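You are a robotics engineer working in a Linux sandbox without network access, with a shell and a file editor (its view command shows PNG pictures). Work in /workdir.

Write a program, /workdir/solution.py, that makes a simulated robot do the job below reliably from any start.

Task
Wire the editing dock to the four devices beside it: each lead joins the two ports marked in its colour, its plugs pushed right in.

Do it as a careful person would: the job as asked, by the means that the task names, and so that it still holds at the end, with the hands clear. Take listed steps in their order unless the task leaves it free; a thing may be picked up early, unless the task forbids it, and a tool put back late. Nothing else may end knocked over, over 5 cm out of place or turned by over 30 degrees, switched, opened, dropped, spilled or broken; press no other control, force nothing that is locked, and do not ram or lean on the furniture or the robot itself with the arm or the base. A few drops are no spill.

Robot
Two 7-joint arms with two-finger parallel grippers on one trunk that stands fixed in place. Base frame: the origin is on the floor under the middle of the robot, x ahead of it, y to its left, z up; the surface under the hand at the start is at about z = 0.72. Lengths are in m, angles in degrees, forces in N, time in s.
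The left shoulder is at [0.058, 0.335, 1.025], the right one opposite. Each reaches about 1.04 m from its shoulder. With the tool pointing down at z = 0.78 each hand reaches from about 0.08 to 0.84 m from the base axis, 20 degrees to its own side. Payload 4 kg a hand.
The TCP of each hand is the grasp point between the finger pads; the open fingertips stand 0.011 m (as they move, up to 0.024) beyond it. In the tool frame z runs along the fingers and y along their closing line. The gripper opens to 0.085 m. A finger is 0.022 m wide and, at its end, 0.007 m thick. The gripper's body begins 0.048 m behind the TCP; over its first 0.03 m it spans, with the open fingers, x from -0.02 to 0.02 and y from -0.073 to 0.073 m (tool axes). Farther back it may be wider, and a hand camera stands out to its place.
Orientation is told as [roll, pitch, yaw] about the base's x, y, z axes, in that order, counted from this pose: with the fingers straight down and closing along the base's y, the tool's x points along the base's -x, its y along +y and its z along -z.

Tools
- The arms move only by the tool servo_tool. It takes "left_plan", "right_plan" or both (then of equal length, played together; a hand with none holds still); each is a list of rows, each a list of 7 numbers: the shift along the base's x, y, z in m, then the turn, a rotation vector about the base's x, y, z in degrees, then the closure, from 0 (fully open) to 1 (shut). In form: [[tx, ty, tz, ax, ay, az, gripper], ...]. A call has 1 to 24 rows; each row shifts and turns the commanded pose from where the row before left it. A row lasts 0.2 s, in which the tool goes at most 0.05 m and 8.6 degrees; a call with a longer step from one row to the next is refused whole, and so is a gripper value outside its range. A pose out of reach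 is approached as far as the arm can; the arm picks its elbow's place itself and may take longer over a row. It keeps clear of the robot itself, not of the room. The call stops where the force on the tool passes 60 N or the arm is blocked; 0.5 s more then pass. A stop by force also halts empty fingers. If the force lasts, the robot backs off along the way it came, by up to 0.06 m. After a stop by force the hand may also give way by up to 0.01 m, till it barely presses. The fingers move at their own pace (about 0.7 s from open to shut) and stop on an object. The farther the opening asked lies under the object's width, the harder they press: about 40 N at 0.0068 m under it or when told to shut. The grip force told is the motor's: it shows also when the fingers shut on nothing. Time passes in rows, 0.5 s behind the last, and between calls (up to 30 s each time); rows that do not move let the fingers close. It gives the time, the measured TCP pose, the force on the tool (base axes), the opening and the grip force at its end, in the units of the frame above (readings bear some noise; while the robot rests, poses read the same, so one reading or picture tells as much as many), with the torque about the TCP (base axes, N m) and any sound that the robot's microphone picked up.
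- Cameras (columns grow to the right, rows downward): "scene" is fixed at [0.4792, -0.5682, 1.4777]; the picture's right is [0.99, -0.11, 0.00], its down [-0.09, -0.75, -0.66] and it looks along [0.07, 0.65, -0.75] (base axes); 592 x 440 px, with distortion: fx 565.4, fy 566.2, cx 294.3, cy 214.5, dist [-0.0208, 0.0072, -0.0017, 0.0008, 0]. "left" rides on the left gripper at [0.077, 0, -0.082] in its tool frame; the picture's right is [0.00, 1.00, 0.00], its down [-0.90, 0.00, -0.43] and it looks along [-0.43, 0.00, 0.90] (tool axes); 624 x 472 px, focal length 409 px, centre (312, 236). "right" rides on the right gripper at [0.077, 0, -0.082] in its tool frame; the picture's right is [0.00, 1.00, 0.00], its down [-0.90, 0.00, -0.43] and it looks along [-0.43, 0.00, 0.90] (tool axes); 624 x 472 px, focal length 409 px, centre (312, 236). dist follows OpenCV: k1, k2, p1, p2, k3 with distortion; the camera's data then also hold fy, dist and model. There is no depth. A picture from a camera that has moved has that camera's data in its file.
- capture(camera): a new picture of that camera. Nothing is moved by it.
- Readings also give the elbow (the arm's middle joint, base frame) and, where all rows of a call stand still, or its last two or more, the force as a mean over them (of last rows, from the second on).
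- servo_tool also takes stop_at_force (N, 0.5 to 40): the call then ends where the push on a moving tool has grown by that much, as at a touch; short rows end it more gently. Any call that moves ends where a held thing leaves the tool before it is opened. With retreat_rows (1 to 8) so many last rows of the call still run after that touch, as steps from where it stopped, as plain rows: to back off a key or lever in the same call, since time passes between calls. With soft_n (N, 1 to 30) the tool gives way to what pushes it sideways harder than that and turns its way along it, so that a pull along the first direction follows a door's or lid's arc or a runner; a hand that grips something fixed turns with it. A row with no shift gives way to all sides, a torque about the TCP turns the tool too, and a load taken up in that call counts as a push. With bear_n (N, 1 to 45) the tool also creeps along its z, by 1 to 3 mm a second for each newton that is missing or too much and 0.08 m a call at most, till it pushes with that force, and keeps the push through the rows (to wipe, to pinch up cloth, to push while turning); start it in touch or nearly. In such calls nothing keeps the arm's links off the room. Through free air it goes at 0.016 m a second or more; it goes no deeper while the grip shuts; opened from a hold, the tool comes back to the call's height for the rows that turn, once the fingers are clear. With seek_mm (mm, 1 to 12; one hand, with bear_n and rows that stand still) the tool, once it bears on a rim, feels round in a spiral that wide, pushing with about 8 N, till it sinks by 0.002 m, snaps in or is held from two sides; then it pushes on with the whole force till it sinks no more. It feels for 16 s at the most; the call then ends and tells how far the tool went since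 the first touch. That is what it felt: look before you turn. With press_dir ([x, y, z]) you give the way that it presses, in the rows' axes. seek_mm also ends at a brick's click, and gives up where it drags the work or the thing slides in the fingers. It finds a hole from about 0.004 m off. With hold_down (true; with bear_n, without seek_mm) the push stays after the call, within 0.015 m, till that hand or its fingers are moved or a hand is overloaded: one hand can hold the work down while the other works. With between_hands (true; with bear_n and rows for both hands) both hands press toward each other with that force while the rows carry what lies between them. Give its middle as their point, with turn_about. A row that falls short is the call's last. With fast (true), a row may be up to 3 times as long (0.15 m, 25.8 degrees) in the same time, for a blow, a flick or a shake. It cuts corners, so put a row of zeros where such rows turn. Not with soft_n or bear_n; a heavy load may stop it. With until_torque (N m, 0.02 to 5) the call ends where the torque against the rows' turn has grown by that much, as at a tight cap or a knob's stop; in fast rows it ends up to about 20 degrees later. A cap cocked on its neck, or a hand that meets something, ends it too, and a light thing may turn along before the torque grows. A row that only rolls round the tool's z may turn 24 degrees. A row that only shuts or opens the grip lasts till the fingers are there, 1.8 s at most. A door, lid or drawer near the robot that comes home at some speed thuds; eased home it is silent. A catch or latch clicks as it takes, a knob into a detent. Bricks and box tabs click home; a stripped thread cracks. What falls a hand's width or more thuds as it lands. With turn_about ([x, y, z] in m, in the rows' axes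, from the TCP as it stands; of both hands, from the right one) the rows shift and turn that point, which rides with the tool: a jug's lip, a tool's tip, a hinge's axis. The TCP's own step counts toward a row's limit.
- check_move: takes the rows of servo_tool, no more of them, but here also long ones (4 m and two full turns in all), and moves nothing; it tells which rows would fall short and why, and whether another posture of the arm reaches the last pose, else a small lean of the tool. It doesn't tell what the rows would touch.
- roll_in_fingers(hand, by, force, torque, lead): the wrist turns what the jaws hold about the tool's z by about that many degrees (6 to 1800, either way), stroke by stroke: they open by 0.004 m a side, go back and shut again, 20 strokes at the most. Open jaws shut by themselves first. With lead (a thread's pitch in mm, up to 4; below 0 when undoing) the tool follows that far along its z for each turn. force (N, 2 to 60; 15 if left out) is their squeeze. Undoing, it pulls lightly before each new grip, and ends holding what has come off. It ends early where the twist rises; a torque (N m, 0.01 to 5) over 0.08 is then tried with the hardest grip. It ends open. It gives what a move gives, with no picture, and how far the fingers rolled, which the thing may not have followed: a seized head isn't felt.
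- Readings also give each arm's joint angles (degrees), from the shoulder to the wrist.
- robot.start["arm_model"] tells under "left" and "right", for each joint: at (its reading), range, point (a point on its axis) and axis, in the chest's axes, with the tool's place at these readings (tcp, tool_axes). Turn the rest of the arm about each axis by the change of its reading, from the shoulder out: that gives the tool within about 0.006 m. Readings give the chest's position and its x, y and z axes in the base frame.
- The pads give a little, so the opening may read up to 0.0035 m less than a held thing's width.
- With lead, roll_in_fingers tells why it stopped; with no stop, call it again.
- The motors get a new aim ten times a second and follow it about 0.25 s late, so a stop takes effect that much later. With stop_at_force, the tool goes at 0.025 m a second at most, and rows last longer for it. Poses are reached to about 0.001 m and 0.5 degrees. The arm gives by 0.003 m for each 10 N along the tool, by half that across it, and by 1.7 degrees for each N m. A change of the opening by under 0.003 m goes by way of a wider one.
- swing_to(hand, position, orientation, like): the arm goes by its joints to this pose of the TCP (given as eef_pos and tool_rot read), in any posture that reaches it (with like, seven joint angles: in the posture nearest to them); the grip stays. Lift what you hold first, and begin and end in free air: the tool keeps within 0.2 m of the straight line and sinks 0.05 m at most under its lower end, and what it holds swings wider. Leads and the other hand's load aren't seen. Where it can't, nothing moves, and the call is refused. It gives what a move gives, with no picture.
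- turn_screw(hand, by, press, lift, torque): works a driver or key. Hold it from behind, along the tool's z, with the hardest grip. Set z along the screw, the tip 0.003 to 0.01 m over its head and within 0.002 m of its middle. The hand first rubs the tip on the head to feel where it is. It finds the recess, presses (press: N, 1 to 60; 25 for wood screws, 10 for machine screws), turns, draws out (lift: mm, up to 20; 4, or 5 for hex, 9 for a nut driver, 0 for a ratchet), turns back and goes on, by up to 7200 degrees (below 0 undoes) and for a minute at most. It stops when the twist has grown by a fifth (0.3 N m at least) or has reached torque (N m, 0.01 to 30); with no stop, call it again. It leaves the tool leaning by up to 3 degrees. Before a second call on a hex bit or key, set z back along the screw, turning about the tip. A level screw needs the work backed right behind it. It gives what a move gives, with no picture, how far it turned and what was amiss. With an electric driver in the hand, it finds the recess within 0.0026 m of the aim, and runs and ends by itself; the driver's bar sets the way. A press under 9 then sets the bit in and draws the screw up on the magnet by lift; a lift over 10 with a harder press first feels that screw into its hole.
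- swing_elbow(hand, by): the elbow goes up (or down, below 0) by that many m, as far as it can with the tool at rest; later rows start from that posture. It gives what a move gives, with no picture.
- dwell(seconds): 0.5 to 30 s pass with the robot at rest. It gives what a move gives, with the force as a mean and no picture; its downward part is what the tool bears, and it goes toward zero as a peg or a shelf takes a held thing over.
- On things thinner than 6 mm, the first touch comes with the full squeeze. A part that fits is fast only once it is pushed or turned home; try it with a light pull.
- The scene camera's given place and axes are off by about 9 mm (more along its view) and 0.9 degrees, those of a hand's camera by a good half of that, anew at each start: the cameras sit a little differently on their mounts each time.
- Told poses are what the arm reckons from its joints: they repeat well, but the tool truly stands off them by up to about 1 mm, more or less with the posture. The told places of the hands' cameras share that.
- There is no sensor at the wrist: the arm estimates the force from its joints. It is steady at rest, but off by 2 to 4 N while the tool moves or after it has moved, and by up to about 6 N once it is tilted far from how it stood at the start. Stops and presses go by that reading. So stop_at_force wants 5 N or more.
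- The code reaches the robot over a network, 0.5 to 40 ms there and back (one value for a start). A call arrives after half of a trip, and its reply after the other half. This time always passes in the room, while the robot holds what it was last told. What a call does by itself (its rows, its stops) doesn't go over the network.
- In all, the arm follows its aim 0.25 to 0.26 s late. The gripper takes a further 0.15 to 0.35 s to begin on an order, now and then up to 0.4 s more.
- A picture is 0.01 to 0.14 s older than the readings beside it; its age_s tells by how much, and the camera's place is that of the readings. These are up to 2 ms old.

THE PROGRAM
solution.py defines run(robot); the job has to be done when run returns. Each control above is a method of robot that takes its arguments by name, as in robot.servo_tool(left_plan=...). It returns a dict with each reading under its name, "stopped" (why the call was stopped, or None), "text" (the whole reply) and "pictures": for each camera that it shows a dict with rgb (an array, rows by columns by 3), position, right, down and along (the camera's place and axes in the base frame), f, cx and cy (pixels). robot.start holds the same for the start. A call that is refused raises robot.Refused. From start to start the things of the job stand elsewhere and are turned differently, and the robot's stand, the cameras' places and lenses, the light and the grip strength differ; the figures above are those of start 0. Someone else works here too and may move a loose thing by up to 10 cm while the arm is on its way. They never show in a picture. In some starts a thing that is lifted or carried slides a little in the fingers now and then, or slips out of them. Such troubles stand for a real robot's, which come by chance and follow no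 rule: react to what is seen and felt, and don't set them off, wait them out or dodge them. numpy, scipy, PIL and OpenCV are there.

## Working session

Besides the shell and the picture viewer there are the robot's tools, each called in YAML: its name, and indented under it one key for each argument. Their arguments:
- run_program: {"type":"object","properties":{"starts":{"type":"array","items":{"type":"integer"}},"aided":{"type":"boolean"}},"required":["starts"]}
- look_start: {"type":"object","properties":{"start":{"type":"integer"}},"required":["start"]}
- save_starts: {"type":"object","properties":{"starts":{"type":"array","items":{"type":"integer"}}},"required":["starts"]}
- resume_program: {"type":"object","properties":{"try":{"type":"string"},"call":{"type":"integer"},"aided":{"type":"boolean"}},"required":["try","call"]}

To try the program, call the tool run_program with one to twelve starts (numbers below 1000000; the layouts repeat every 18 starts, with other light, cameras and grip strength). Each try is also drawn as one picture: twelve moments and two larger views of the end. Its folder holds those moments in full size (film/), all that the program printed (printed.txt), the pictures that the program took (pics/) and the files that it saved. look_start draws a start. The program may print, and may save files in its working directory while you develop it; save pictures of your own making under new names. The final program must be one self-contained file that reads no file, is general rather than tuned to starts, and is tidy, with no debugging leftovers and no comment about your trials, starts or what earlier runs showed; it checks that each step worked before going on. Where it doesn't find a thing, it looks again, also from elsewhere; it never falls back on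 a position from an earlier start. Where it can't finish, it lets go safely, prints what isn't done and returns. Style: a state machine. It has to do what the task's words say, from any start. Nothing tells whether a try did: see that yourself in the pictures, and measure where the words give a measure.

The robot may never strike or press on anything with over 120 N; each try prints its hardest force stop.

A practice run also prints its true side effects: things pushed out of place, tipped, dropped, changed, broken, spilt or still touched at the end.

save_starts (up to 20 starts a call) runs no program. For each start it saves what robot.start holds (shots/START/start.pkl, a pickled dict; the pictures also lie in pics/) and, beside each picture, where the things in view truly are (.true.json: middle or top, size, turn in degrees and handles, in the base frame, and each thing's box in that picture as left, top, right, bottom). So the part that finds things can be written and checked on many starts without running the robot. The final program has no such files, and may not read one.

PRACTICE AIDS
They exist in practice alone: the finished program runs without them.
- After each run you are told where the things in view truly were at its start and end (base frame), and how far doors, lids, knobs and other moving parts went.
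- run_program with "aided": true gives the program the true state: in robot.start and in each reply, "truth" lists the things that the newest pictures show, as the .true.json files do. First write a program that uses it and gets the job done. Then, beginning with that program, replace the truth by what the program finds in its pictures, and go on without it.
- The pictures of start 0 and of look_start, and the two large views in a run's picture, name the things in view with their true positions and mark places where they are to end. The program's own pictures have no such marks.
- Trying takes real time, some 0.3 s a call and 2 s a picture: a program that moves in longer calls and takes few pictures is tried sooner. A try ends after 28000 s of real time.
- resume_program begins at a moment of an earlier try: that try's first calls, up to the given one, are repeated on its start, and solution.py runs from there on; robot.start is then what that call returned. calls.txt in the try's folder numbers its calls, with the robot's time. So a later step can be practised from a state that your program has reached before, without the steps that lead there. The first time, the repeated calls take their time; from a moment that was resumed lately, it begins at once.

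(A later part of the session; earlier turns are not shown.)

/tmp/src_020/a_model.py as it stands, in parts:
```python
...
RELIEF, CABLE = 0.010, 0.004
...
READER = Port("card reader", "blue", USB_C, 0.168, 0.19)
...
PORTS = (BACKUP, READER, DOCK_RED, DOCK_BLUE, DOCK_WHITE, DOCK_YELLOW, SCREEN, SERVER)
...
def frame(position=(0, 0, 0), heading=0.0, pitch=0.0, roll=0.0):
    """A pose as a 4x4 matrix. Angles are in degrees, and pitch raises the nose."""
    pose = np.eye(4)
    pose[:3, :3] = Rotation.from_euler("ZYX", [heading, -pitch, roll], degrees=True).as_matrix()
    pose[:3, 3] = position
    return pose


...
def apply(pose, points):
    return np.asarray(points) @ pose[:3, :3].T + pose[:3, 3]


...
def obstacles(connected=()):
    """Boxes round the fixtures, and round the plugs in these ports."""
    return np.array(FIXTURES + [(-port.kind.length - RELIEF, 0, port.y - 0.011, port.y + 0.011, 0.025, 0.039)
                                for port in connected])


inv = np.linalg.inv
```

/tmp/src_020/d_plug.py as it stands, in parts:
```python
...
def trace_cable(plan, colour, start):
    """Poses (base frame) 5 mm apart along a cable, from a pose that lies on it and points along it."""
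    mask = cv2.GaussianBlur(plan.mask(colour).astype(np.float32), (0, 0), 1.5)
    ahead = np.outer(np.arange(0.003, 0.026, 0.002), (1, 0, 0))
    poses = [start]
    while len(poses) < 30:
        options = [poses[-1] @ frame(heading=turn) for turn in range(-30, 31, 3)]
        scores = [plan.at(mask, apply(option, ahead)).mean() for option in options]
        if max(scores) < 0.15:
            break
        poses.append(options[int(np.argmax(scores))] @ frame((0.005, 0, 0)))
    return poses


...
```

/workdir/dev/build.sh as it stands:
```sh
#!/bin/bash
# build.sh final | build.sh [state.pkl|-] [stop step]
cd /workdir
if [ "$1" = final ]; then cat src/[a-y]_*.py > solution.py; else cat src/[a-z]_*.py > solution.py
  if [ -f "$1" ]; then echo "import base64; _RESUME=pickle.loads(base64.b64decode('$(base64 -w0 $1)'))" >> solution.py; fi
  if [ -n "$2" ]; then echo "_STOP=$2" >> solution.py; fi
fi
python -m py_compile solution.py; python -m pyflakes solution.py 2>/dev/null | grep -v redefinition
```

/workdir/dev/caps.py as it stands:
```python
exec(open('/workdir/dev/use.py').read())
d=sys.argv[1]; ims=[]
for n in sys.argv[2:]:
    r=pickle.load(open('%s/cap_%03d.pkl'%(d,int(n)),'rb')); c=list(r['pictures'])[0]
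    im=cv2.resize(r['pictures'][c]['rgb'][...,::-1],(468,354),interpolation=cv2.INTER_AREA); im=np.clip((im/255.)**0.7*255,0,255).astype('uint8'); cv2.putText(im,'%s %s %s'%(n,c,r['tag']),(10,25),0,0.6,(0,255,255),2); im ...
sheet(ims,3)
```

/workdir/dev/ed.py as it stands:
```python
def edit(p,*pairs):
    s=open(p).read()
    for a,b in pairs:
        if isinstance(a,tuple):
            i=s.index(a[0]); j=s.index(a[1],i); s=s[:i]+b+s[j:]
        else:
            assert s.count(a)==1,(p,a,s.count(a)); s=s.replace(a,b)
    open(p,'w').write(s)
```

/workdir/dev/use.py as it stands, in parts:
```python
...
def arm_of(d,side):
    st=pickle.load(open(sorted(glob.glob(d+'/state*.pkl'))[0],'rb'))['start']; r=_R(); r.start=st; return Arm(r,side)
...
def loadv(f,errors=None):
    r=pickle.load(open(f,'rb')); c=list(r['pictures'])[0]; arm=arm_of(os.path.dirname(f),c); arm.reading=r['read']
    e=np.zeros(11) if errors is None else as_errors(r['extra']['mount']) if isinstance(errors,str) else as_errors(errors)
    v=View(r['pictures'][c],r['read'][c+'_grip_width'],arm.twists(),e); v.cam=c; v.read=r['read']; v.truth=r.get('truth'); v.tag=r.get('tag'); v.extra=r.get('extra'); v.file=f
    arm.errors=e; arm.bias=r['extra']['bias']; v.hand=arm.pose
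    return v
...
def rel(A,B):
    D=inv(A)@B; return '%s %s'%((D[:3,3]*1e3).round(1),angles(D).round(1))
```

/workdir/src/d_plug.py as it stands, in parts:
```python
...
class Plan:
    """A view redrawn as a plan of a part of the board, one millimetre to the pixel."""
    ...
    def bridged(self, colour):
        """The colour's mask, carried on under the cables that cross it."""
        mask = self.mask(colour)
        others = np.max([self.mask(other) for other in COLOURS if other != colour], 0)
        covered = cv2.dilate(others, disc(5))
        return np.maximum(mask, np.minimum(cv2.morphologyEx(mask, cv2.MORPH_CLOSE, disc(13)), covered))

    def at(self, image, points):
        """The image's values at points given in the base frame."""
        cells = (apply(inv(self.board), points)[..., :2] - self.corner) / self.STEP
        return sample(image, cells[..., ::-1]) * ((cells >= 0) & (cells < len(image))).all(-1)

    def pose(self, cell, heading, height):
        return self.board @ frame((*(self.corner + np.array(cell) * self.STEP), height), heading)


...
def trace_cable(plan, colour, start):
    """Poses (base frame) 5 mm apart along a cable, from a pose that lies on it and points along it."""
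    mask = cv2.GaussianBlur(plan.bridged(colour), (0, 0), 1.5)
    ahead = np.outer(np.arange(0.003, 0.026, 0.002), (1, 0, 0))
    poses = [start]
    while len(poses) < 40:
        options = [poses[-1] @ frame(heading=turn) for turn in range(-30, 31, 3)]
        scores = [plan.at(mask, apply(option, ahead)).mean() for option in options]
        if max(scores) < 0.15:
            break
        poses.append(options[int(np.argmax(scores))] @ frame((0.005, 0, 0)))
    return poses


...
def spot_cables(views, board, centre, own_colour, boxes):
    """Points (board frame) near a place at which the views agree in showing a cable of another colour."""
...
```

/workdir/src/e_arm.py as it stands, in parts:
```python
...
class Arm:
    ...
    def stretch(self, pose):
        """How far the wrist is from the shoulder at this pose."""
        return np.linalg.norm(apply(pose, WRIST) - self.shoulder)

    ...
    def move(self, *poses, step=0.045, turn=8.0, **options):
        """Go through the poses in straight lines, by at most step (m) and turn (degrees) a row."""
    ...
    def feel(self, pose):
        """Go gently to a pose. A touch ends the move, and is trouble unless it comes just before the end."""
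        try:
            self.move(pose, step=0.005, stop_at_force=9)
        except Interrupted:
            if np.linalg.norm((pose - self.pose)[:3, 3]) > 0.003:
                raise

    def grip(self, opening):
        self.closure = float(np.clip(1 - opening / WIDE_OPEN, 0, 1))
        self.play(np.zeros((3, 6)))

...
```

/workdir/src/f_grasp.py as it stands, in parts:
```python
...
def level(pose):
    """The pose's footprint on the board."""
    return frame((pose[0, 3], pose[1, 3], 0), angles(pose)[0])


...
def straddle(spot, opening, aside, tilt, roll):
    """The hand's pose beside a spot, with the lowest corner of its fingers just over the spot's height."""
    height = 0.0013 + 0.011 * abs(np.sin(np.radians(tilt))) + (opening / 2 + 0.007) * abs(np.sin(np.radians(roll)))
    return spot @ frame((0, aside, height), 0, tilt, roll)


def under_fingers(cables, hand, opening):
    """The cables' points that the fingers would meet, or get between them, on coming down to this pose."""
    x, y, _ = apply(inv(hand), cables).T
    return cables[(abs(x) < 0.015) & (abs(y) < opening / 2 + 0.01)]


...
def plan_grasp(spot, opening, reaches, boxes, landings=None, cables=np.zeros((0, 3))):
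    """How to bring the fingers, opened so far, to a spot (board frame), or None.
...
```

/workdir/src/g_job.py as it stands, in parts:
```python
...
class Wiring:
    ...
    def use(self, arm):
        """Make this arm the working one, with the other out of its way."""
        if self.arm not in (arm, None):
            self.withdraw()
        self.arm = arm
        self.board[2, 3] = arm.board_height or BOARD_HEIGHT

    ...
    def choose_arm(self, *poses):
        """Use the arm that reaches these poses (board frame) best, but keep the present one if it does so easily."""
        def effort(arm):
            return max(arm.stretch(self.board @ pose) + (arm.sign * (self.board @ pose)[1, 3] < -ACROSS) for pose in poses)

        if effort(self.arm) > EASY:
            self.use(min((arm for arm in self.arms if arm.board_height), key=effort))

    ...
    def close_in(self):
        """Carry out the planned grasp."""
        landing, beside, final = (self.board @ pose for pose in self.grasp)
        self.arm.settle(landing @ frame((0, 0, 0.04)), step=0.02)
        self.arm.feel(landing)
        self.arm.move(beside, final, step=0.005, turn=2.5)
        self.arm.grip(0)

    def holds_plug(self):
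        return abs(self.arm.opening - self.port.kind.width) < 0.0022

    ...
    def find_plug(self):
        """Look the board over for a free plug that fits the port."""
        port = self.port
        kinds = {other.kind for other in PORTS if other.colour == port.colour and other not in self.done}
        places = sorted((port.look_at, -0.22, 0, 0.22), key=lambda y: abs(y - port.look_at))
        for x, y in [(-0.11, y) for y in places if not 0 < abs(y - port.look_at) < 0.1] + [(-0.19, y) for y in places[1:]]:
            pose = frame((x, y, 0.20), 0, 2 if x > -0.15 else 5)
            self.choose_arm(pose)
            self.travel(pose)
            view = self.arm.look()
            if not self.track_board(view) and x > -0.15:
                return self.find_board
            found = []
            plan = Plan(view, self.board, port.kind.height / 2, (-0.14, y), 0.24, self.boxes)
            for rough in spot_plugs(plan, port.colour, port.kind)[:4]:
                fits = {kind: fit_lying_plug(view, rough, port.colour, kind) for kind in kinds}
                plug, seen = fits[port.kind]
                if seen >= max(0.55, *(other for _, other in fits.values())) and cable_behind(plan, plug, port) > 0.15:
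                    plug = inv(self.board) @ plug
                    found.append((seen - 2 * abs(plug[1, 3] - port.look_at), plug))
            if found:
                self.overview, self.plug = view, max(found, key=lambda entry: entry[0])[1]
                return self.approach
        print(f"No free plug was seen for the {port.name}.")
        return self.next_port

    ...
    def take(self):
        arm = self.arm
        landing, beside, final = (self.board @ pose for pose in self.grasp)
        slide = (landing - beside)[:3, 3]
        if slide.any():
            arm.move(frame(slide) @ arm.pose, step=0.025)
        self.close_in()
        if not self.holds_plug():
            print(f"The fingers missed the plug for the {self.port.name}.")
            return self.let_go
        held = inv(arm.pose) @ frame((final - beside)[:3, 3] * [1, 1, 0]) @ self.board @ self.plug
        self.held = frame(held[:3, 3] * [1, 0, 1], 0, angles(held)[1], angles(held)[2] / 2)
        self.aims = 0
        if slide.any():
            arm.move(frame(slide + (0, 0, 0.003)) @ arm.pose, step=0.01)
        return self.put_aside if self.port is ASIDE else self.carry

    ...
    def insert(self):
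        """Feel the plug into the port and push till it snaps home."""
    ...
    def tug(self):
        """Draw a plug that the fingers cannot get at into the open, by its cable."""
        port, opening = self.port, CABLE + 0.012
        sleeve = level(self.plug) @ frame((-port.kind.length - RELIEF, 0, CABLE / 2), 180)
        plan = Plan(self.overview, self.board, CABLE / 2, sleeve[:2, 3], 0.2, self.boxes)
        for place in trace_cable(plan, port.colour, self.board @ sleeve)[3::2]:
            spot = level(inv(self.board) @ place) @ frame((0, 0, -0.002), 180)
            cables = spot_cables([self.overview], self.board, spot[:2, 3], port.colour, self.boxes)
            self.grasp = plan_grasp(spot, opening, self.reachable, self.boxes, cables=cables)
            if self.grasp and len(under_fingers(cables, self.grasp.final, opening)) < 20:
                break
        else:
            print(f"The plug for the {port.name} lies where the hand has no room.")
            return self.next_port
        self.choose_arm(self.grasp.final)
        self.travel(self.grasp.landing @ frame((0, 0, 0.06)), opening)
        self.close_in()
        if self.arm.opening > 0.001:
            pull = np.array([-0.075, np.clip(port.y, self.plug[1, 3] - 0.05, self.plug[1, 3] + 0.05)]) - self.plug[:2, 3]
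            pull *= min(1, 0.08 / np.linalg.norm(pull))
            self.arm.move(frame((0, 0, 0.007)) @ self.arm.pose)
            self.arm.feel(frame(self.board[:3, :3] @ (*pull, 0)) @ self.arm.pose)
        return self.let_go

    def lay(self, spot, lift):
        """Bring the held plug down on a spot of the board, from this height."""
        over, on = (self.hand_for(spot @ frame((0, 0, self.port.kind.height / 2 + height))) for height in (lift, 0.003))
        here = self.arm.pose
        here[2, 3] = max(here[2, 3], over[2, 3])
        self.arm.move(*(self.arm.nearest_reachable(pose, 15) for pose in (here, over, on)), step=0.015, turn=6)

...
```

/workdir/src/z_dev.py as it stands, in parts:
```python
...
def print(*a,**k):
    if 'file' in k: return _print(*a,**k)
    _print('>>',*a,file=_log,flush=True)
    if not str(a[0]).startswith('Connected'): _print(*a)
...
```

View /workdir/view/b.png

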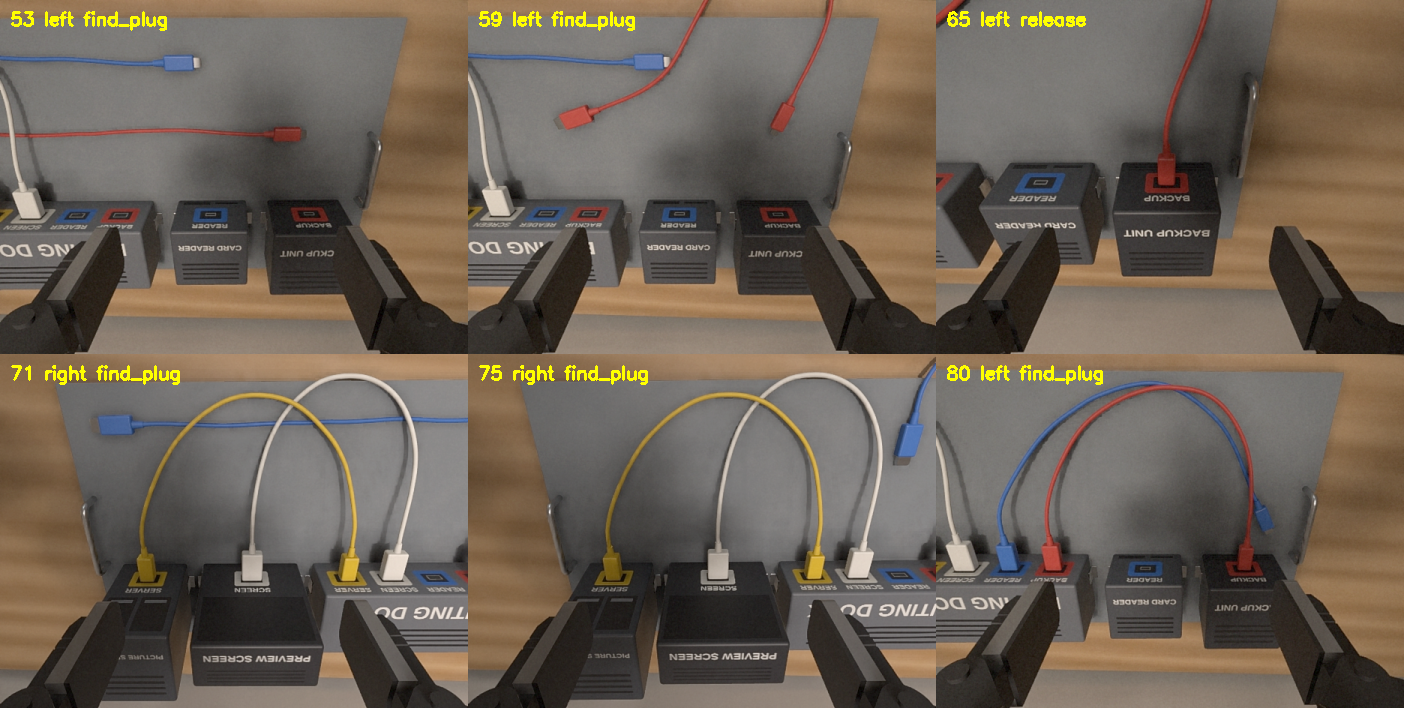

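View /workdir/view/a.png

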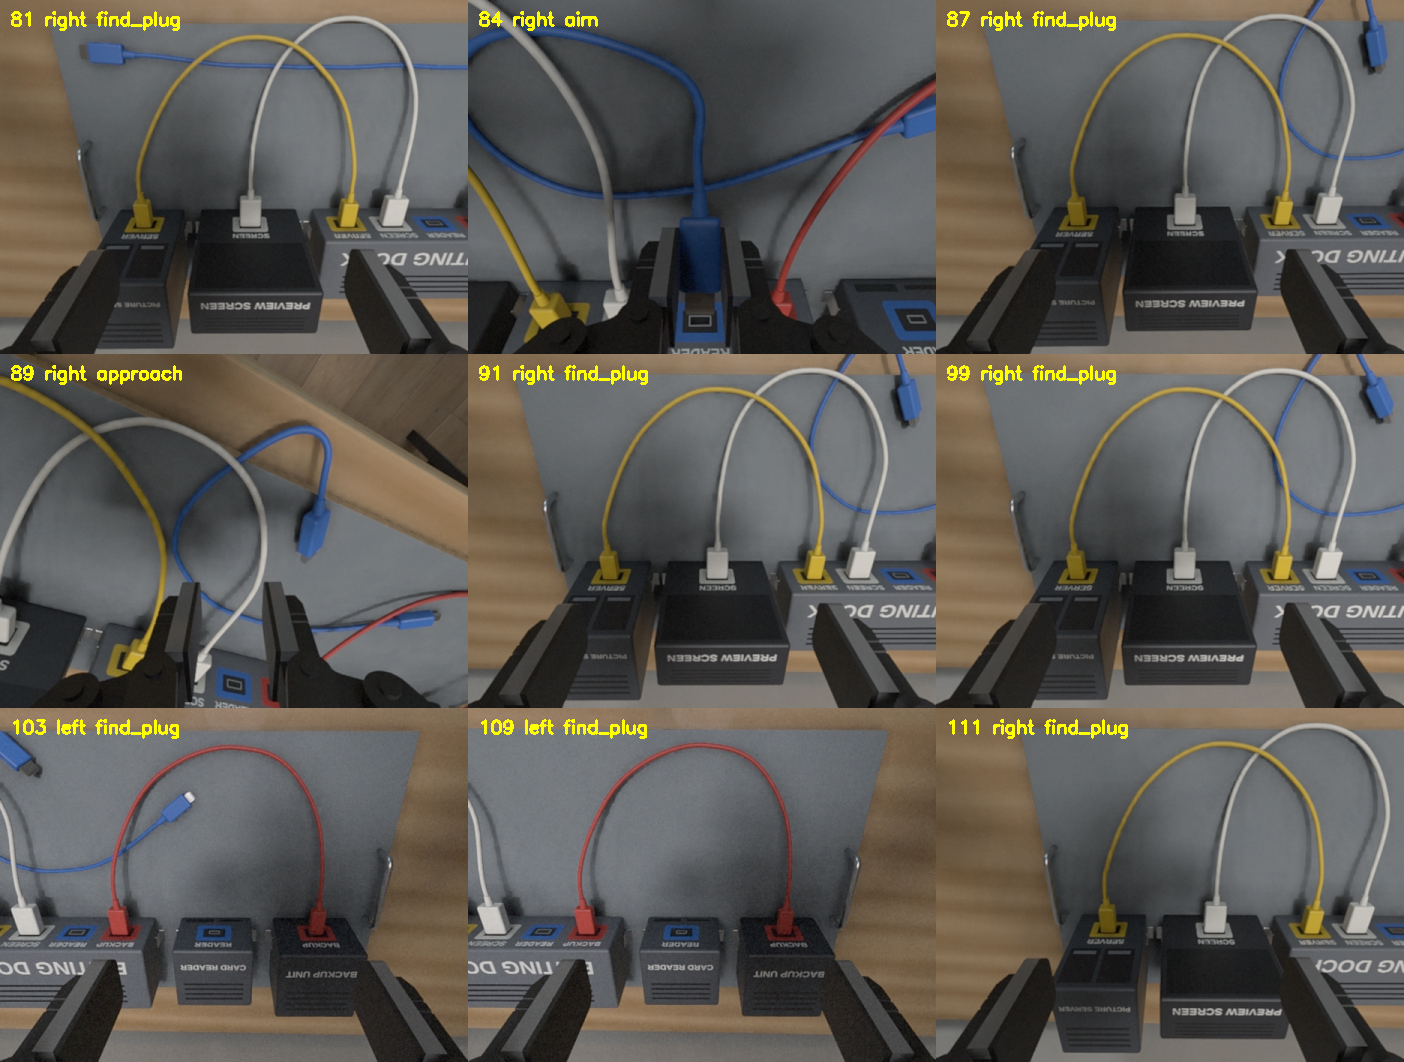

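```bash
cd /workdir; sed -n '/dock (blue) try 2/,/card reader try 2/p' runs/034_start5014/log.txt | grep -v -E "^   (pic|board)|^(next_port|find_plug|approach)" | cut -c1-190 | head -60; grep -l "missed the plug" runs/0[12]*/printed.txt runs/03*/printed.txt | tr '\n' ' '
```

```text
===== dock (blue) try 2
   call 415 right F [-1.1  0.4  1. ] w 0.0289  ['right hand out of reach, approached as far as the arm can: row 1 (row 1: joint 3, 4, 6 at its end (1 is at the shoulder); short by 0.01 m and
   fit blue USB-A 1 seen 0.37 at [-155.9    1.3    4.9] [26.1  0.1 -0.5] moved [-1.8  0.3 -0.1] [ 3.6  0.1 -0.5] 
   fit blue USB-A 1 seen 0.39 at [-155.7    1.4    4.7] [26.   0.  -0.4] moved [-5.6  0.3 -0.3] [ 3.5  0.  -0.4] 
   fit blue USB-A 1 seen 0.43 at [-156.7    0.7    5.1] [25.9  0.4 -0.5] moved [1.3 0.  0.1] [ 3.4  0.4 -0.5] 
   fit blue USB-C 1 seen 0.87 at [-155.9    3.2    5.5] [25.5  1.  -0.1] moved [-1.1  2.   0.5] [ 3.   1.  -0.1] 
   fit blue USB-A 1 seen 0.33 at [-194.3   -9.9    5.6] [-164.9    0.4   -0. ] moved [-10.1  -2.5   0.6] [ 0.1  0.4 -0. ] 
   fit blue USB-A 1 seen 0.24 at [-208.8  -14.     5.3] [-159.3   -0.8    0.1] moved [ 0.9 -2.2  0.3] [ 5.7 -0.8  0.1] 
   fit blue USB-A 1 seen 0.37 at [-194.3   -9.3    5.6] [-165.2    0.3   -0.1] moved [-6.3 -3.   0.6] [-0.2  0.3 -0.1] 
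   fit blue USB-C 1 seen 0.57 at [-193.1  -13.2    5.1] [-158.7   -0.7    0.1] moved [-10.4   1.1   0.1] [ 6.3 -0.7  0.1] 
   fit blue USB-C 1 seen 0.20 at [-205.   -13.7    5.2] [-165.4    0.     0.1] moved [-2.9 -1.5  0.2] [-0.4  0.   0.1] 
   fit blue USB-C 1 seen 0.72 at [-188.3  -11.8    5.1] [-156.8   -1.2   -0.1] moved [-11.5   0.9   0.1] [ 8.2 -1.2 -0.1] 
   fit blue USB-A 1 seen 0.78 at [-133.   144.9    4.7] [128.5  -0.1   0.1] moved [-0.9  0.5 -0.3] [ 1.  -0.1  0.1] 
   fit blue USB-C 1 seen 0.98 at [-133.3  144.9    4.6] [129.3  -0.7   0. ] moved [-0.7  0.7 -0.4] [ 1.8 -0.7  0. ] 
   fit blue USB-A 1 seen 1.00 at [-157.     0.5    4.9] [26.4 -0.3  0.2] moved [-1.  -1.8 -0.1] [-3.6 -0.3  0.2] 
   fit blue USB-C 1 seen 0.15 at [-157.3    0.6    5.1] [27.3 -0.4  0.7] moved [-1.2 -1.5  0.1] [-2.7 -0.4  0.7] 
   fit blue USB-C 1 seen 0.15 at [-157.2    0.7    5.1] [27.4 -0.4  0.7] moved [-5.  -1.4  0.1] [-2.6 -0.4  0.7] 
   fit blue USB-C 1 seen 0.13 at [-158.9   -0.     5.1] [27.8 -0.4  0.4] moved [ 1.1 -1.2  0.1] [-2.2 -0.4  0.4] 
   fit blue USB-A 2 seen 0.69 at [-155.7    2.2    9.3] [28.5 -0.3 11.1] moved [1.9 1.  4.3] [ 2.  -0.1 10.9] 
take right t=570 c=427 slide -0 aside -0 tilt 15 roll 0 [-83 -75 -65]
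>> The fingers missed the plug for the dock (blue).
let_go right t=576 c=431 w 0.0194 at [-171.1   -7.3    7.2] [28.4 15.  -0.1]
===== dock (blue) try 3
   fit blue USB-A 1 seen 0.57 at [-157.3    5.4    5.1] [29.7 -0.3 -0.5] moved [0.7 1.8 0.1] [-0.3 -0.3 -0.5] 
   fit blue USB-A 1 seen 0.22 at [-157.2    3.     4.5] [30.6 -0.7 -0.9] moved [-4.4 -0.3 -0.5] [ 0.6 -0.7 -0.9] 
   fit blue USB-A 1 seen 0.46 at [-157.4    2.3    4.9] [30.4 -0.4 -0.7] moved [ 3.  -0.9 -0.1] [ 0.4 -0.4 -0.7] 
   fit blue USB-C 1 seen 0.81 at [-156.4    3.5    5.4] [28.5  0.9 -0.2] moved [ 0.5 -0.3  0.4] [-1.5  0.9 -0.2] 
   fit blue USB-A 1 seen 0.76 at [-133.2  144.7    4.7] [128.   -0.2   0.2] moved [-1.5 -0.1 -0.3] [ 0.5 -0.2  0.2] 
   fit blue USB-C 1 seen 0.98 at [-133.4  144.7    4.6] [128.8  -0.8   0. ] moved [-1.4  0.1 -0.4] [ 1.3 -0.8  0. ] 
   fit blue USB-A 1 seen 1.00 at [-157.4    0.2    4.9] [29.1 -0.4  0.4] moved [-1.9 -0.4 -0.1] [-0.9 -0.4  0.4] 
   fit blue USB-C 1 seen 0.15 at [-157.7    0.3    5. ] [29.9 -0.5  0.8] moved [-2.1 -0.2  0. ] [-0.1 -0.5  0.8] 
   fit blue USB-C 1 seen 0.15 at [-157.6    0.3    5. ] [29.9 -0.5  0.8] moved [-5.9 -0.3  0. ] [-0.1 -0.5  0.8] 
   fit blue USB-C 1 seen 0.15 at [-157.8    0.3    5.1] [29.9 -0.6  0.8] moved [ 1.8 -0.1  0.1] [-0.1 -0.6  0.8] 
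   fit blue USB-A 2 seen 0.61 at [-157.8    0.9   11.2] [30.2 -2.4  4.5] moved [0.  0.8 6.3] [ 1.1 -2.   4.1] 
take right t=593 c=445 slide 0 aside 0 tilt 15 roll 0 [-83 -75 -62]
>> The fingers missed the plug for the dock (blue).
let_go right t=600 c=449 w 0.0103 at [-173.7   -6.1   13.9] [30.3 15.1  0.3]
===== dock (blue) try 4
   fit blue USB-A 1 seen 0.50 at [-161.4   10.2    5.5] [36.   0.1 -0.5] moved [0.2 2.5 0.5] [-1.5  0.1 -0.5] 
   fit blue USB-A 1 seen 0.50 at [-161.4   10.4    5.3] [36.   0.1 -0.4] moved [-3.6  2.6  0.3] [-1.5  0.1 -0.4] 
   fit blue USB-A 1 seen 0.48 at [-161.5   10.     5.7] [36.   0.2 -0.5] moved [4.  2.3 0.7] [-1.5  0.2 -0.5] 
   fit blue USB-C 1 seen 0.83 at [-159.6    7.8    5.3] [35.3  0.9 -0.1] moved [ 0.2 -0.6  0.3] [-2.2  0.9 -0.1] 
   fit blue USB-A 1 seen 0.78 at [-132.8  145.1    4.6] [127.6  -0.2   0.2] moved [-0.8  0.3 -0.4] [ 0.1 -0.2  0.2] 
   fit blue USB-C 1 seen 0.98 at [-133.1  145.1    4.6] [128.4  -0.8   0. ] moved [-0.7  0.5 -0.4] [ 0.9 -0.8  0. ] 
   fit blue USB-A 1 seen 1.00 at [-160.8    4.4    4.9] [36.  -0.5  0.2] moved [-1.7 -1.  -0.1] [-1.5 -0.5  0.2] 
   fit blue USB-C 1 seen 0.15 at [-161.     4.5    5.1] [36.5 -0.5  0.8] moved [-1.7 -0.8  0.1] [-1.  -0.5  0.8] 
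   fit blue USB-C 1 seen 0.15 at [-161.     4.6    5. ] [36.7 -0.4  0.8] moved [-5.6 -0.7  0. ] [-0.8 -0.4  0.8] 
   fit blue USB-C 1 seen 0.11 at [-161.1    4.4    5.1] [36.6 -0.6  0.7] moved [ 2.1 -0.8  0.1] [-0.9 -0.6  0.7] 
   fit blue USB-A 2 seen 0.60 at [-161.     5.2   11.4] [37.3 -2.7  5. ] moved [0.3 0.8 6.5] [ 1.3 -2.1  4.7] 
take right t=618 c=464 slide 0 aside 0 tilt 15 roll -0 [-83 -74 -55]
>> The fingers missed the plug for the dock (blue).
let_go right t=624 c=468 w 0.0103 at [-175.3   -5.7   12. ] [37.3 15.  -0.1]
===== dock (blue) try 5
   fit blue USB-A 1 seen 0.48 at [-162.1    9.9    5.6] [39.3  0.4 -0.6] moved [-0.7  4.   0.6] [ 1.8  0.4 -0.6] 
   fit blue USB-A 1 seen 0.41 at [-161.9   10.3    5.3] [39.6  0.1 -0.5] moved [-4.3  4.2  0.3] [ 2.1  0.1 -0.5] 
   fit blue USB-A 1 seen 0.44 at [-162.2    9.5    5.8] [39.1  0.4 -0.6] moved [3.  3.8 0.8] [ 1.6  0.4 -0.6] 
   fit blue USB-C 1 seen 0.81 at [-159.8    7.9    5.5] [38.4  1.3  0.1] moved [-0.1  1.   0.5] [0.9 1.3 0.1] 
   fit blue USB-A 1 seen 0.38 at [-192.7  -25.4    4.9] [-130.2   -0.3   -0.6] moved [-5.   3.3 -0.1] [ 4.8 -0.3 -0.6] 
   fit blue USB-A 1 seen 0.38 at [-193.4  -28.6    4.8] [-128.3   -0.4   -0.9] moved [-6.3  5.  -0.2] [ 6.7 -0.4 -0.9] 
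   fit blue USB-A 1 seen 0.45 at [-190.6  -22.6    5. ] [-131.    -0.1   -0.4] moved [-4.5  2.9 -0. ] [ 4.  -0.1 -0.4] 
runs/012_start0/printed.txt runs/016_start27/printed.txt runs/017_start29/printed.txt runs/020_start3003/printed.txt runs/020_start3010/printed.txt runs/023_start5005/printed.txt runs/033_start5011/printed.txt runs/033_start5012/printed.txt runs/033_start5015/printed.txt runs/034_start5014/printed.txt 
```

```bash
cd /workdir; cat runs/02[24]_*/log.txt runs/019_*/log.txt runs/017_*/log.txt | awk '/^=====/{p=$2$3} /^carry/{print p,$6}' | sort | awk '{if(!($1 in lo)||$2<lo[$1])lo[$1]=$2; if($2>hi[$1])hi[$1]=$2; n[$1]++} END{for(k in n)print k,n[k],lo[k],hi[k]}'
cat > /tmp/e.py <<'EOF'
import sys; sys.path.insert(0,'dev')
from ed import edit
edit('src/d_plug.py',("while len(poses) < 40:","while len(poses) < 30:"))
edit('src/g_job.py',
(('        port, opening = self.port, CABLE + 0.012','        self.choose_arm(self.grasp.final)\n'),'''        port = self.port
        sleeve = level(self.plug) @ frame((-port.kind.length - RELIEF, 0, CABLE / 2), 180)
        plan = Plan(self.overview, self.board, CABLE / 2, sleeve[:2, 3], 0.16, self.boxes)
        spots = [level(inv(self.board) @ place) @ frame((0, 0, -0.002), 180)
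                 for place in trace_cable(plan, port.colour, self.board @ sleeve)[3::2]]
        # Where another cable runs beside it all the way, the fingers open wider and take that one along.
        for opening, spot in product((CABLE + 0.012, CABLE + 0.03), spots):
            cables = spot_cables([self.overview], self.board, spot[:2, 3], port.colour, self.boxes)
            self.grasp = plan_grasp(spot, opening, self.reachable, self.boxes)
            if self.grasp and (opening > 0.02 or len(under_fingers(cables, self.grasp.landing, opening)) < 20):
                break
        else:
            print(f"The plug for the {port.name} lies where the hand has no room.")
            return self.next_port
'''),
('''        self.close_in()
        if not self.holds_plug():
''','''        self.close_in()
        if abs(arm.opening - self.port.kind.height) < 0.001:
            return self.topple
        if not self.holds_plug():
'''),
('''    def lay(self, spot, lift):''','''    def topple(self):
        """Push over a plug that stands on its narrow side: one way, and at the next try the other."""
        arm, kind = self.arm, self.port.kind
        print(f"The plug for the {self.port.name} stands on edge.")
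        arm.grip(kind.height + 0.02)
        high = frame((0, 0, self.board[2, 3] + 0.65 * kind.width + 0.003 - arm.pose[2, 3])) @ arm.pose
        arm.move(high)
        arm.feel(high @ frame((0, (0.01 + kind.width) * (-1) ** self.tries[self.port], 0)))
        return self.let_go

    def lay(self, spot, lift):'''),
)
EOF
python /tmp/e.py; ls runs/034_start5014/state_4[2-4]*; ls runs/034_start5010/state_39*; bash dev/build.sh runs/034_start5010/state_396.pkl
```

```text
pictureserver 34 0.0147 0.0153
dock(yellow) 34 0.0147 0.0153
backupunit 35 0.0139 0.0141
dock(white) 34 0.0207 0.0213
dock(red) 35 0.0166 0.0173
previewscreen 34 0.0206 0.0213
cardreader 32 0.0139 0.0141
dock(blue) 36 0.0166 0.0173
runs/034_start5014/state_433.pkl
runs/034_start5010/state_396.pkl
```

resume_program:
  try: "034_start5010"
  call: 396

```text
start 5010: the program ran to its end; ended at 571 s after 38 calls; force stops 0; side effects: none; picture: runs/035_start5010/film.png
truly, at the start (base frame, m): red lead middle [0.627, -0.002, 0.733]; red plug middle [0.636, -0.223, 0.736], turned -178.0 degrees; red plug middle [0.618, 0.216, 0.735], turned 2.0 degrees; blue lead middle [0.555, -0.005, 0.733]; blue plug middle [0.564, -0.226, 0.736], turned -178.0 degrees; blue plug middle [0.547, 0.213, 0.735], turned 2.0 degrees; white lead middle [0.666, -0.062, 0.734]; white plug middle [0.657, 0.156, 0.736], turned 2.0 degrees; white plug middle [0.674, -0.28, 0.736], turned -178.0 degrees; yellow lead middle [0.594, -0.065, 0.734]; yellow plug middle [0.585, 0.158, 0.737], turned 2.0 degrees; yellow plug middle [0.602, -0.287, 0.737], turned -178.0 degrees; dock board middle [0.67, -0.032, 0.788], turned -88.0 degrees
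truly, at the end (base frame, m): red lead middle [0.581, 0.145, 0.747]; red plug middle [0.692, 0.04, 0.762], turned -88.0 degrees; red plug middle [0.684, 0.244, 0.763], turned -88.0 degrees; blue lead middle [0.576, 0.114, 0.74]; blue plug middle [0.694, -0.007, 0.762], turned -88.0 degrees; blue plug middle [0.65, 0.264, 0.735], turned -60.0 degrees; white lead middle [0.585, -0.128, 0.746]; white plug middle [0.695, -0.054, 0.763], turned -88.0 degrees; white plug middle [0.701, -0.202, 0.763], turned -88.0 degrees; yellow lead middle [0.596, -0.206, 0.747]; yellow plug middle [0.701, -0.101, 0.763], turned -88.0 degrees; yellow plug middle [0.709, -0.313, 0.763], turned -88.0 degrees
The plug for the card reader lies where the hand has no room.
The plug for the card reader lies where the hand has no room.
The plug for the card reader lies where the hand has no room.
The plug for the card reader lies where the hand has no room.
The plug for the card reader lies where the hand has no room.
The plug for the card reader lies where the hand has no room.
The plug for the card reader lies where the hand has no room.
The plug for the card reader lies where the hand has no room.
Not done: no plug in the card reader.
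```

```bash
cd /workdir; cat > /tmp/t.py <<'EOF'
exec(open('/workdir/dev/use.py').read())
v=loadv('runs/034_start5010/cap_080.pkl','own'); board=v.extra['board']
boxes=obstacles(set(PORTS)-{READER}); plug=frame((-0.0349,0.3043,0.0042),27.8); port=READER
sleeve = level(plug) @ frame((-port.kind.length - RELIEF, 0, CABLE / 2), 180)
plan = Plan(v, board, CABLE / 2, sleeve[:2, 3], 0.16, boxes)
tr=trace_cable(plan,'blue',board@sleeve); print(len(tr)); 
arms=[arm_of('runs/034_start5010',s) for s in('left','right')]
for p in tr[3::2]:
    spot=level(inv(board)@p)@frame((0,0,-0.002),180)
    print(rel(np.eye(4),spot),[plan_grasp(spot,o,lambda q:True,boxes) is not None for o in(0.016,0.034)],arms[0].stretch(board@straddle(spot,0.016,0,15,0)))
m=plan.bridged('blue'); im=np.hstack([plan.rgb[...,::-1].astype('uint8'),np.dstack([m*255]*3).astype('uint8')])
cv2.imwrite('view/a.png',cv2.resize(im,None,fx=2,fy=2))
EOF
python /tmp/t.py
```

```text
1
```

View /workdir/view/a.png

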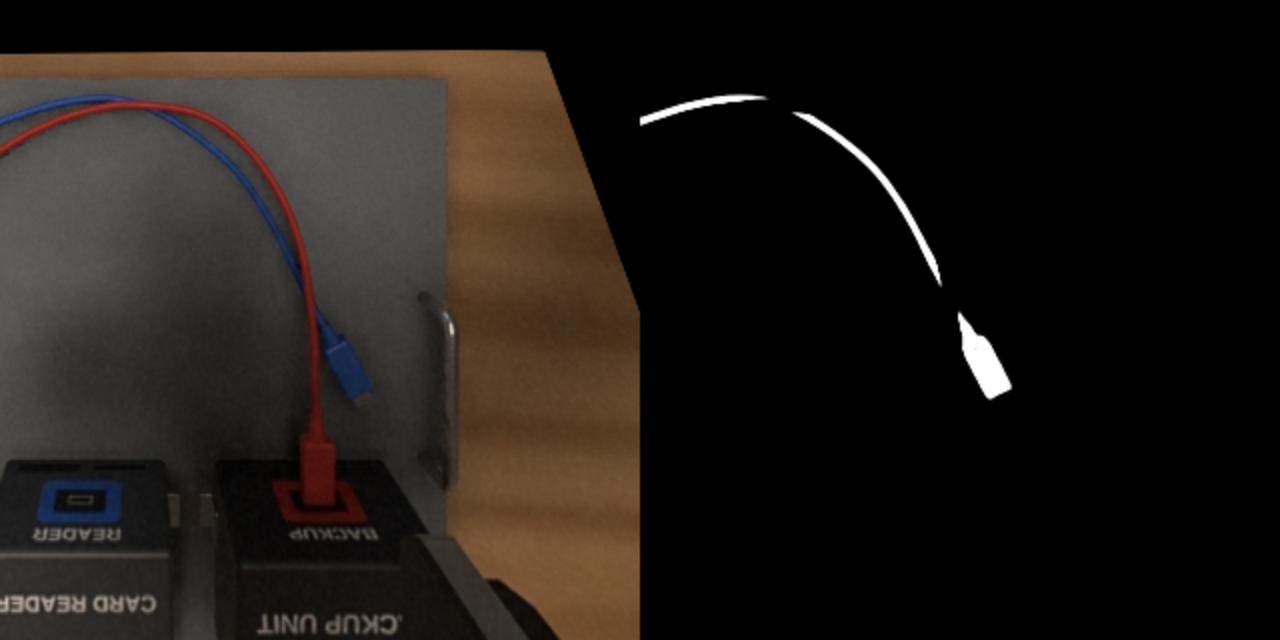

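```bash
cd /workdir; cat > /tmp/e.py <<'EOF'
import sys; sys.path.insert(0,'dev')
from ed import edit
edit('src/d_plug.py',("np.arange(0.003, 0.026, 0.002), (1, 0, 0))","np.arange(0.003, 0.05, 0.002), (1, 0, 0))"),
("        scores = [plan.at(mask, apply(option, ahead)).mean() for option in options]\n        if max(scores) < 0.15:",
 "        scores = [np.average(plan.at(mask, apply(option, ahead)), weights=np.exp(-ahead[:, 0] / 0.02)) for option in options]\n        if max(scores) < 0.08:"))
EOF
python /tmp/e.py; python /tmp/t.py;  bash dev/build.sh runs/034_start5010/state_396.pkl
```

```text
30
[-81.9 279.8  -2. ] [24.8 -0.   0. ] [True, True] 0.4971154775848358
[-90.7 275.2  -2. ] [27.8 -0.   0. ] [True, True] 0.4932790070030331
[-99.6 270.5  -2. ] [27.8 -0.   0. ] [True, True] 0.4864329654758528
[-108.4  265.8   -2. ] [27.8 -0.   0. ] [True, True] 0.4796976975693816
[-117.2  260.9   -2. ] [30.8 -0.   0. ] [True, True] 0.4767599076075278
[-125.7  255.8   -2. ] [30.8 -0.   0. ] [True, True] 0.47071901363351687
[-133.9  250.    -2. ] [36.8 -0.   0. ] [True, True] 0.47307126820038736
[-141.6  243.6   -2. ] [39.8 -0.   0. ] [True, True] 0.47279619537879986
[-148.7  236.7   -2. ] [45.8 -0.   0. ] [True, True] 0.47786903058127456
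[-155.5  229.3   -2. ] [48.8 -0.   0. ] [True, True] 0.4796177050394557
[-161.7  221.4   -2. ] [51.8 -0.   0. ] [True, True] 0.48242640075188775
[-167.5  213.3   -2. ] [54.8 -0.   0. ] [True, True] 0.48602200033422155
[-171.2  204.    -2. ] [69.8 -0.   0. ] [True, True] 0.5100981894409231
[-173.9  194.4   -2. ] [75.8 -0.   0. ] [True, True] 0.52162690137446
```

resume_program:
  try: "034_start5010"
  call: 396

```text
start 5010: the program ran to its end; ended at 719 s after 153 calls; force stops 0; side effects: none; picture: runs/036_start5010/film.png
truly, at the start (base frame, m): red lead middle [0.627, -0.002, 0.733]; red plug middle [0.636, -0.223, 0.736], turned -178.0 degrees; red plug middle [0.618, 0.216, 0.735], turned 2.0 degrees; blue lead middle [0.555, -0.005, 0.733]; blue plug middle [0.564, -0.226, 0.736], turned -178.0 degrees; blue plug middle [0.547, 0.213, 0.735], turned 2.0 degrees; white lead middle [0.666, -0.062, 0.734]; white plug middle [0.657, 0.156, 0.736], turned 2.0 degrees; white plug middle [0.674, -0.28, 0.736], turned -178.0 degrees; yellow lead middle [0.594, -0.065, 0.734]; yellow plug middle [0.585, 0.158, 0.737], turned 2.0 degrees; yellow plug middle [0.602, -0.287, 0.737], turned -178.0 degrees; dock board middle [0.67, -0.032, 0.788], turned -88.0 degrees
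truly, at the end (base frame, m): red lead middle [0.581, 0.138, 0.747]; red plug middle [0.692, 0.04, 0.762], turned -88.0 degrees; red plug middle [0.684, 0.244, 0.763], turned -88.0 degrees; blue lead middle [0.579, 0.072, 0.746]; blue plug middle [0.694, -0.007, 0.762], turned -87.0 degrees; blue plug middle [0.688, 0.137, 0.763], turned -88.0 degrees; white lead middle [0.585, -0.128, 0.746]; white plug middle [0.695, -0.054, 0.763], turned -88.0 degrees; white plug middle [0.701, -0.202, 0.763], turned -88.0 degrees; yellow lead middle [0.596, -0.206, 0.747]; yellow plug middle [0.701, -0.101, 0.763], turned -88.0 degrees; yellow plug middle [0.709, -0.313, 0.763], turned -88.0 degrees
The plug has come loose from the backup unit.
All four leads are connected.
```

```bash
cd /workdir; grep -v -E "^   (pic|board|fit)" runs/036_start5010/log.txt | cut -c1-170 | head -70; ls runs/036_start5010/cap* | wc -l; python dev/caps.py runs/036_start5010 1 2 3 4 5 6 7 8 9
```

```text
next_port right t=530 c=396 
===== card reader try 1
find_plug right t=530 c=396 
approach left t=536 c=400 
tug left t=536 c=400 
   call 409 left F [1.2 1.5 0.2] w 0.0032  ['heard: pop']
let_go left t=551 c=409 w 0.0032 at [-122.   229.5    9.5] [27.7 14.9  0.3]
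next_port left t=554 c=411 
===== card reader try 2
find_plug left t=554 c=411 
approach left t=557 c=414 
take left t=562 c=420 slide 35 aside 8 tilt 15 roll -10 [ -65  -68 -103]
carry left t=573 c=427 w 0.0140 held [16.8  0.  -7.7] [  0.  -16.1   0.1] dev [35.3  0.5 -6.7] [ 0.  -0.2  0.1]
aim left t=574 c=428  [-63 -67 -96]
insert left t=577 c=431 w 0.0140 held [21.7  0.3 -8.8] [  0.6 -16.    1.2] [-67 -64 -83]
   call 436 left F [2.  0.8 0.3] w 0.0 stopped in row 3 (left hand): the held thing left the tool; the commanded pose is now the measured one ['the left tool went since t
let_go left t=583 c=436 w 0.0000 at [-19.8 167.9  32.5] [-0.  18.7 -1.1]
next_port left t=586 c=438 
check_port left t=586 c=438 
===== card reader try 3
find_plug left t=588 c=441 
approach left t=591 c=445 
take left t=597 c=451 slide 0 aside -8 tilt 15 roll 5 [-71 -66 -51]
carry left t=603 c=455 w 0.0140 held [16.1 -0.  -4.9] [  0.  -15.8   0. ] dev [1.4 0.6 0.5] [-0.4  0.2  0.1]
aim left t=604 c=456  [-70 -65 -50]
insert left t=606 c=459 w 0.0140 held [16.9 -0.  -5.3] [  0.1 -15.9  -0.2] [-67 -64 -82]
   call 463 left F [-0.2  1.7  0.8] w 0.014 stopped in row 3 (left hand): it sank and bears again, or is held from two sides; the commanded pose is now the measured one [
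release left t=613 c=463 plug at [ 0.6  0.  -0.1] [-0.3 -0.9  0.7] stretch 0.581
>> Connected: card reader.
next_port left t=619 c=469 
inspect left t=619 c=469 
>> The plug has come loose from the backup unit.
   call 475 right F [ 4.2 -3.5 -0.2] w 0.0853  []
next_port right t=633 c=481 
check_port right t=633 c=481 
   call 482 right F [ 2.1 -4.5  1.4] w 0.0853  []
===== backup unit try 3
find_plug left t=639 c=485 
approach left t=642 c=489 
tug left t=642 c=489 
let_go left t=655 c=496 w 0.0032 at [-125.   253.6    9.7] [-17.9  15.1  -0.2]
next_port left t=658 c=498 
check_port left t=658 c=498 
===== backup unit try 4
find_plug left t=660 c=501 
approach left t=664 c=505 
take left t=669 c=511 slide 0 aside 0 tilt 15 roll 0 [-75 -64 -60]
carry left t=675 c=515 w 0.0140 held [17.4  0.  -5.2] [  0.  -15.6   0.2] dev [ 0.1 -0.2  0.8] [-0.2 -0.3 -0.1]
aim left t=676 c=516  [-73 -63 -60]
insert left t=684 c=525 w 0.0140 held [18.3  0.1 -5.3] [  0.1 -15.1  -0. ] [-72 -63 -76]
   call 529 left F [0.5 1.3 1.3] w 0.014 stopped in row 3 (left hand): it sank and bears again, or is held from two sides; the commanded pose is now the measured one ['th
release left t=696 c=529 plug at [ 1.1  0.2 -0.7] [-0.4 -0.8 -1.7] stretch 0.548
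   call 534 right F [ 4.2 -3.1  1. ] w 0.0853  []
>> Connected: backup unit.
next_port left t=702 c=535 
inspect left t=702 c=535 
   call 538 right F [ 3.7 -2.3  3.2] w 0.0853  []
finish right t=716 c=548 
>> All four leads are connected.
27
```

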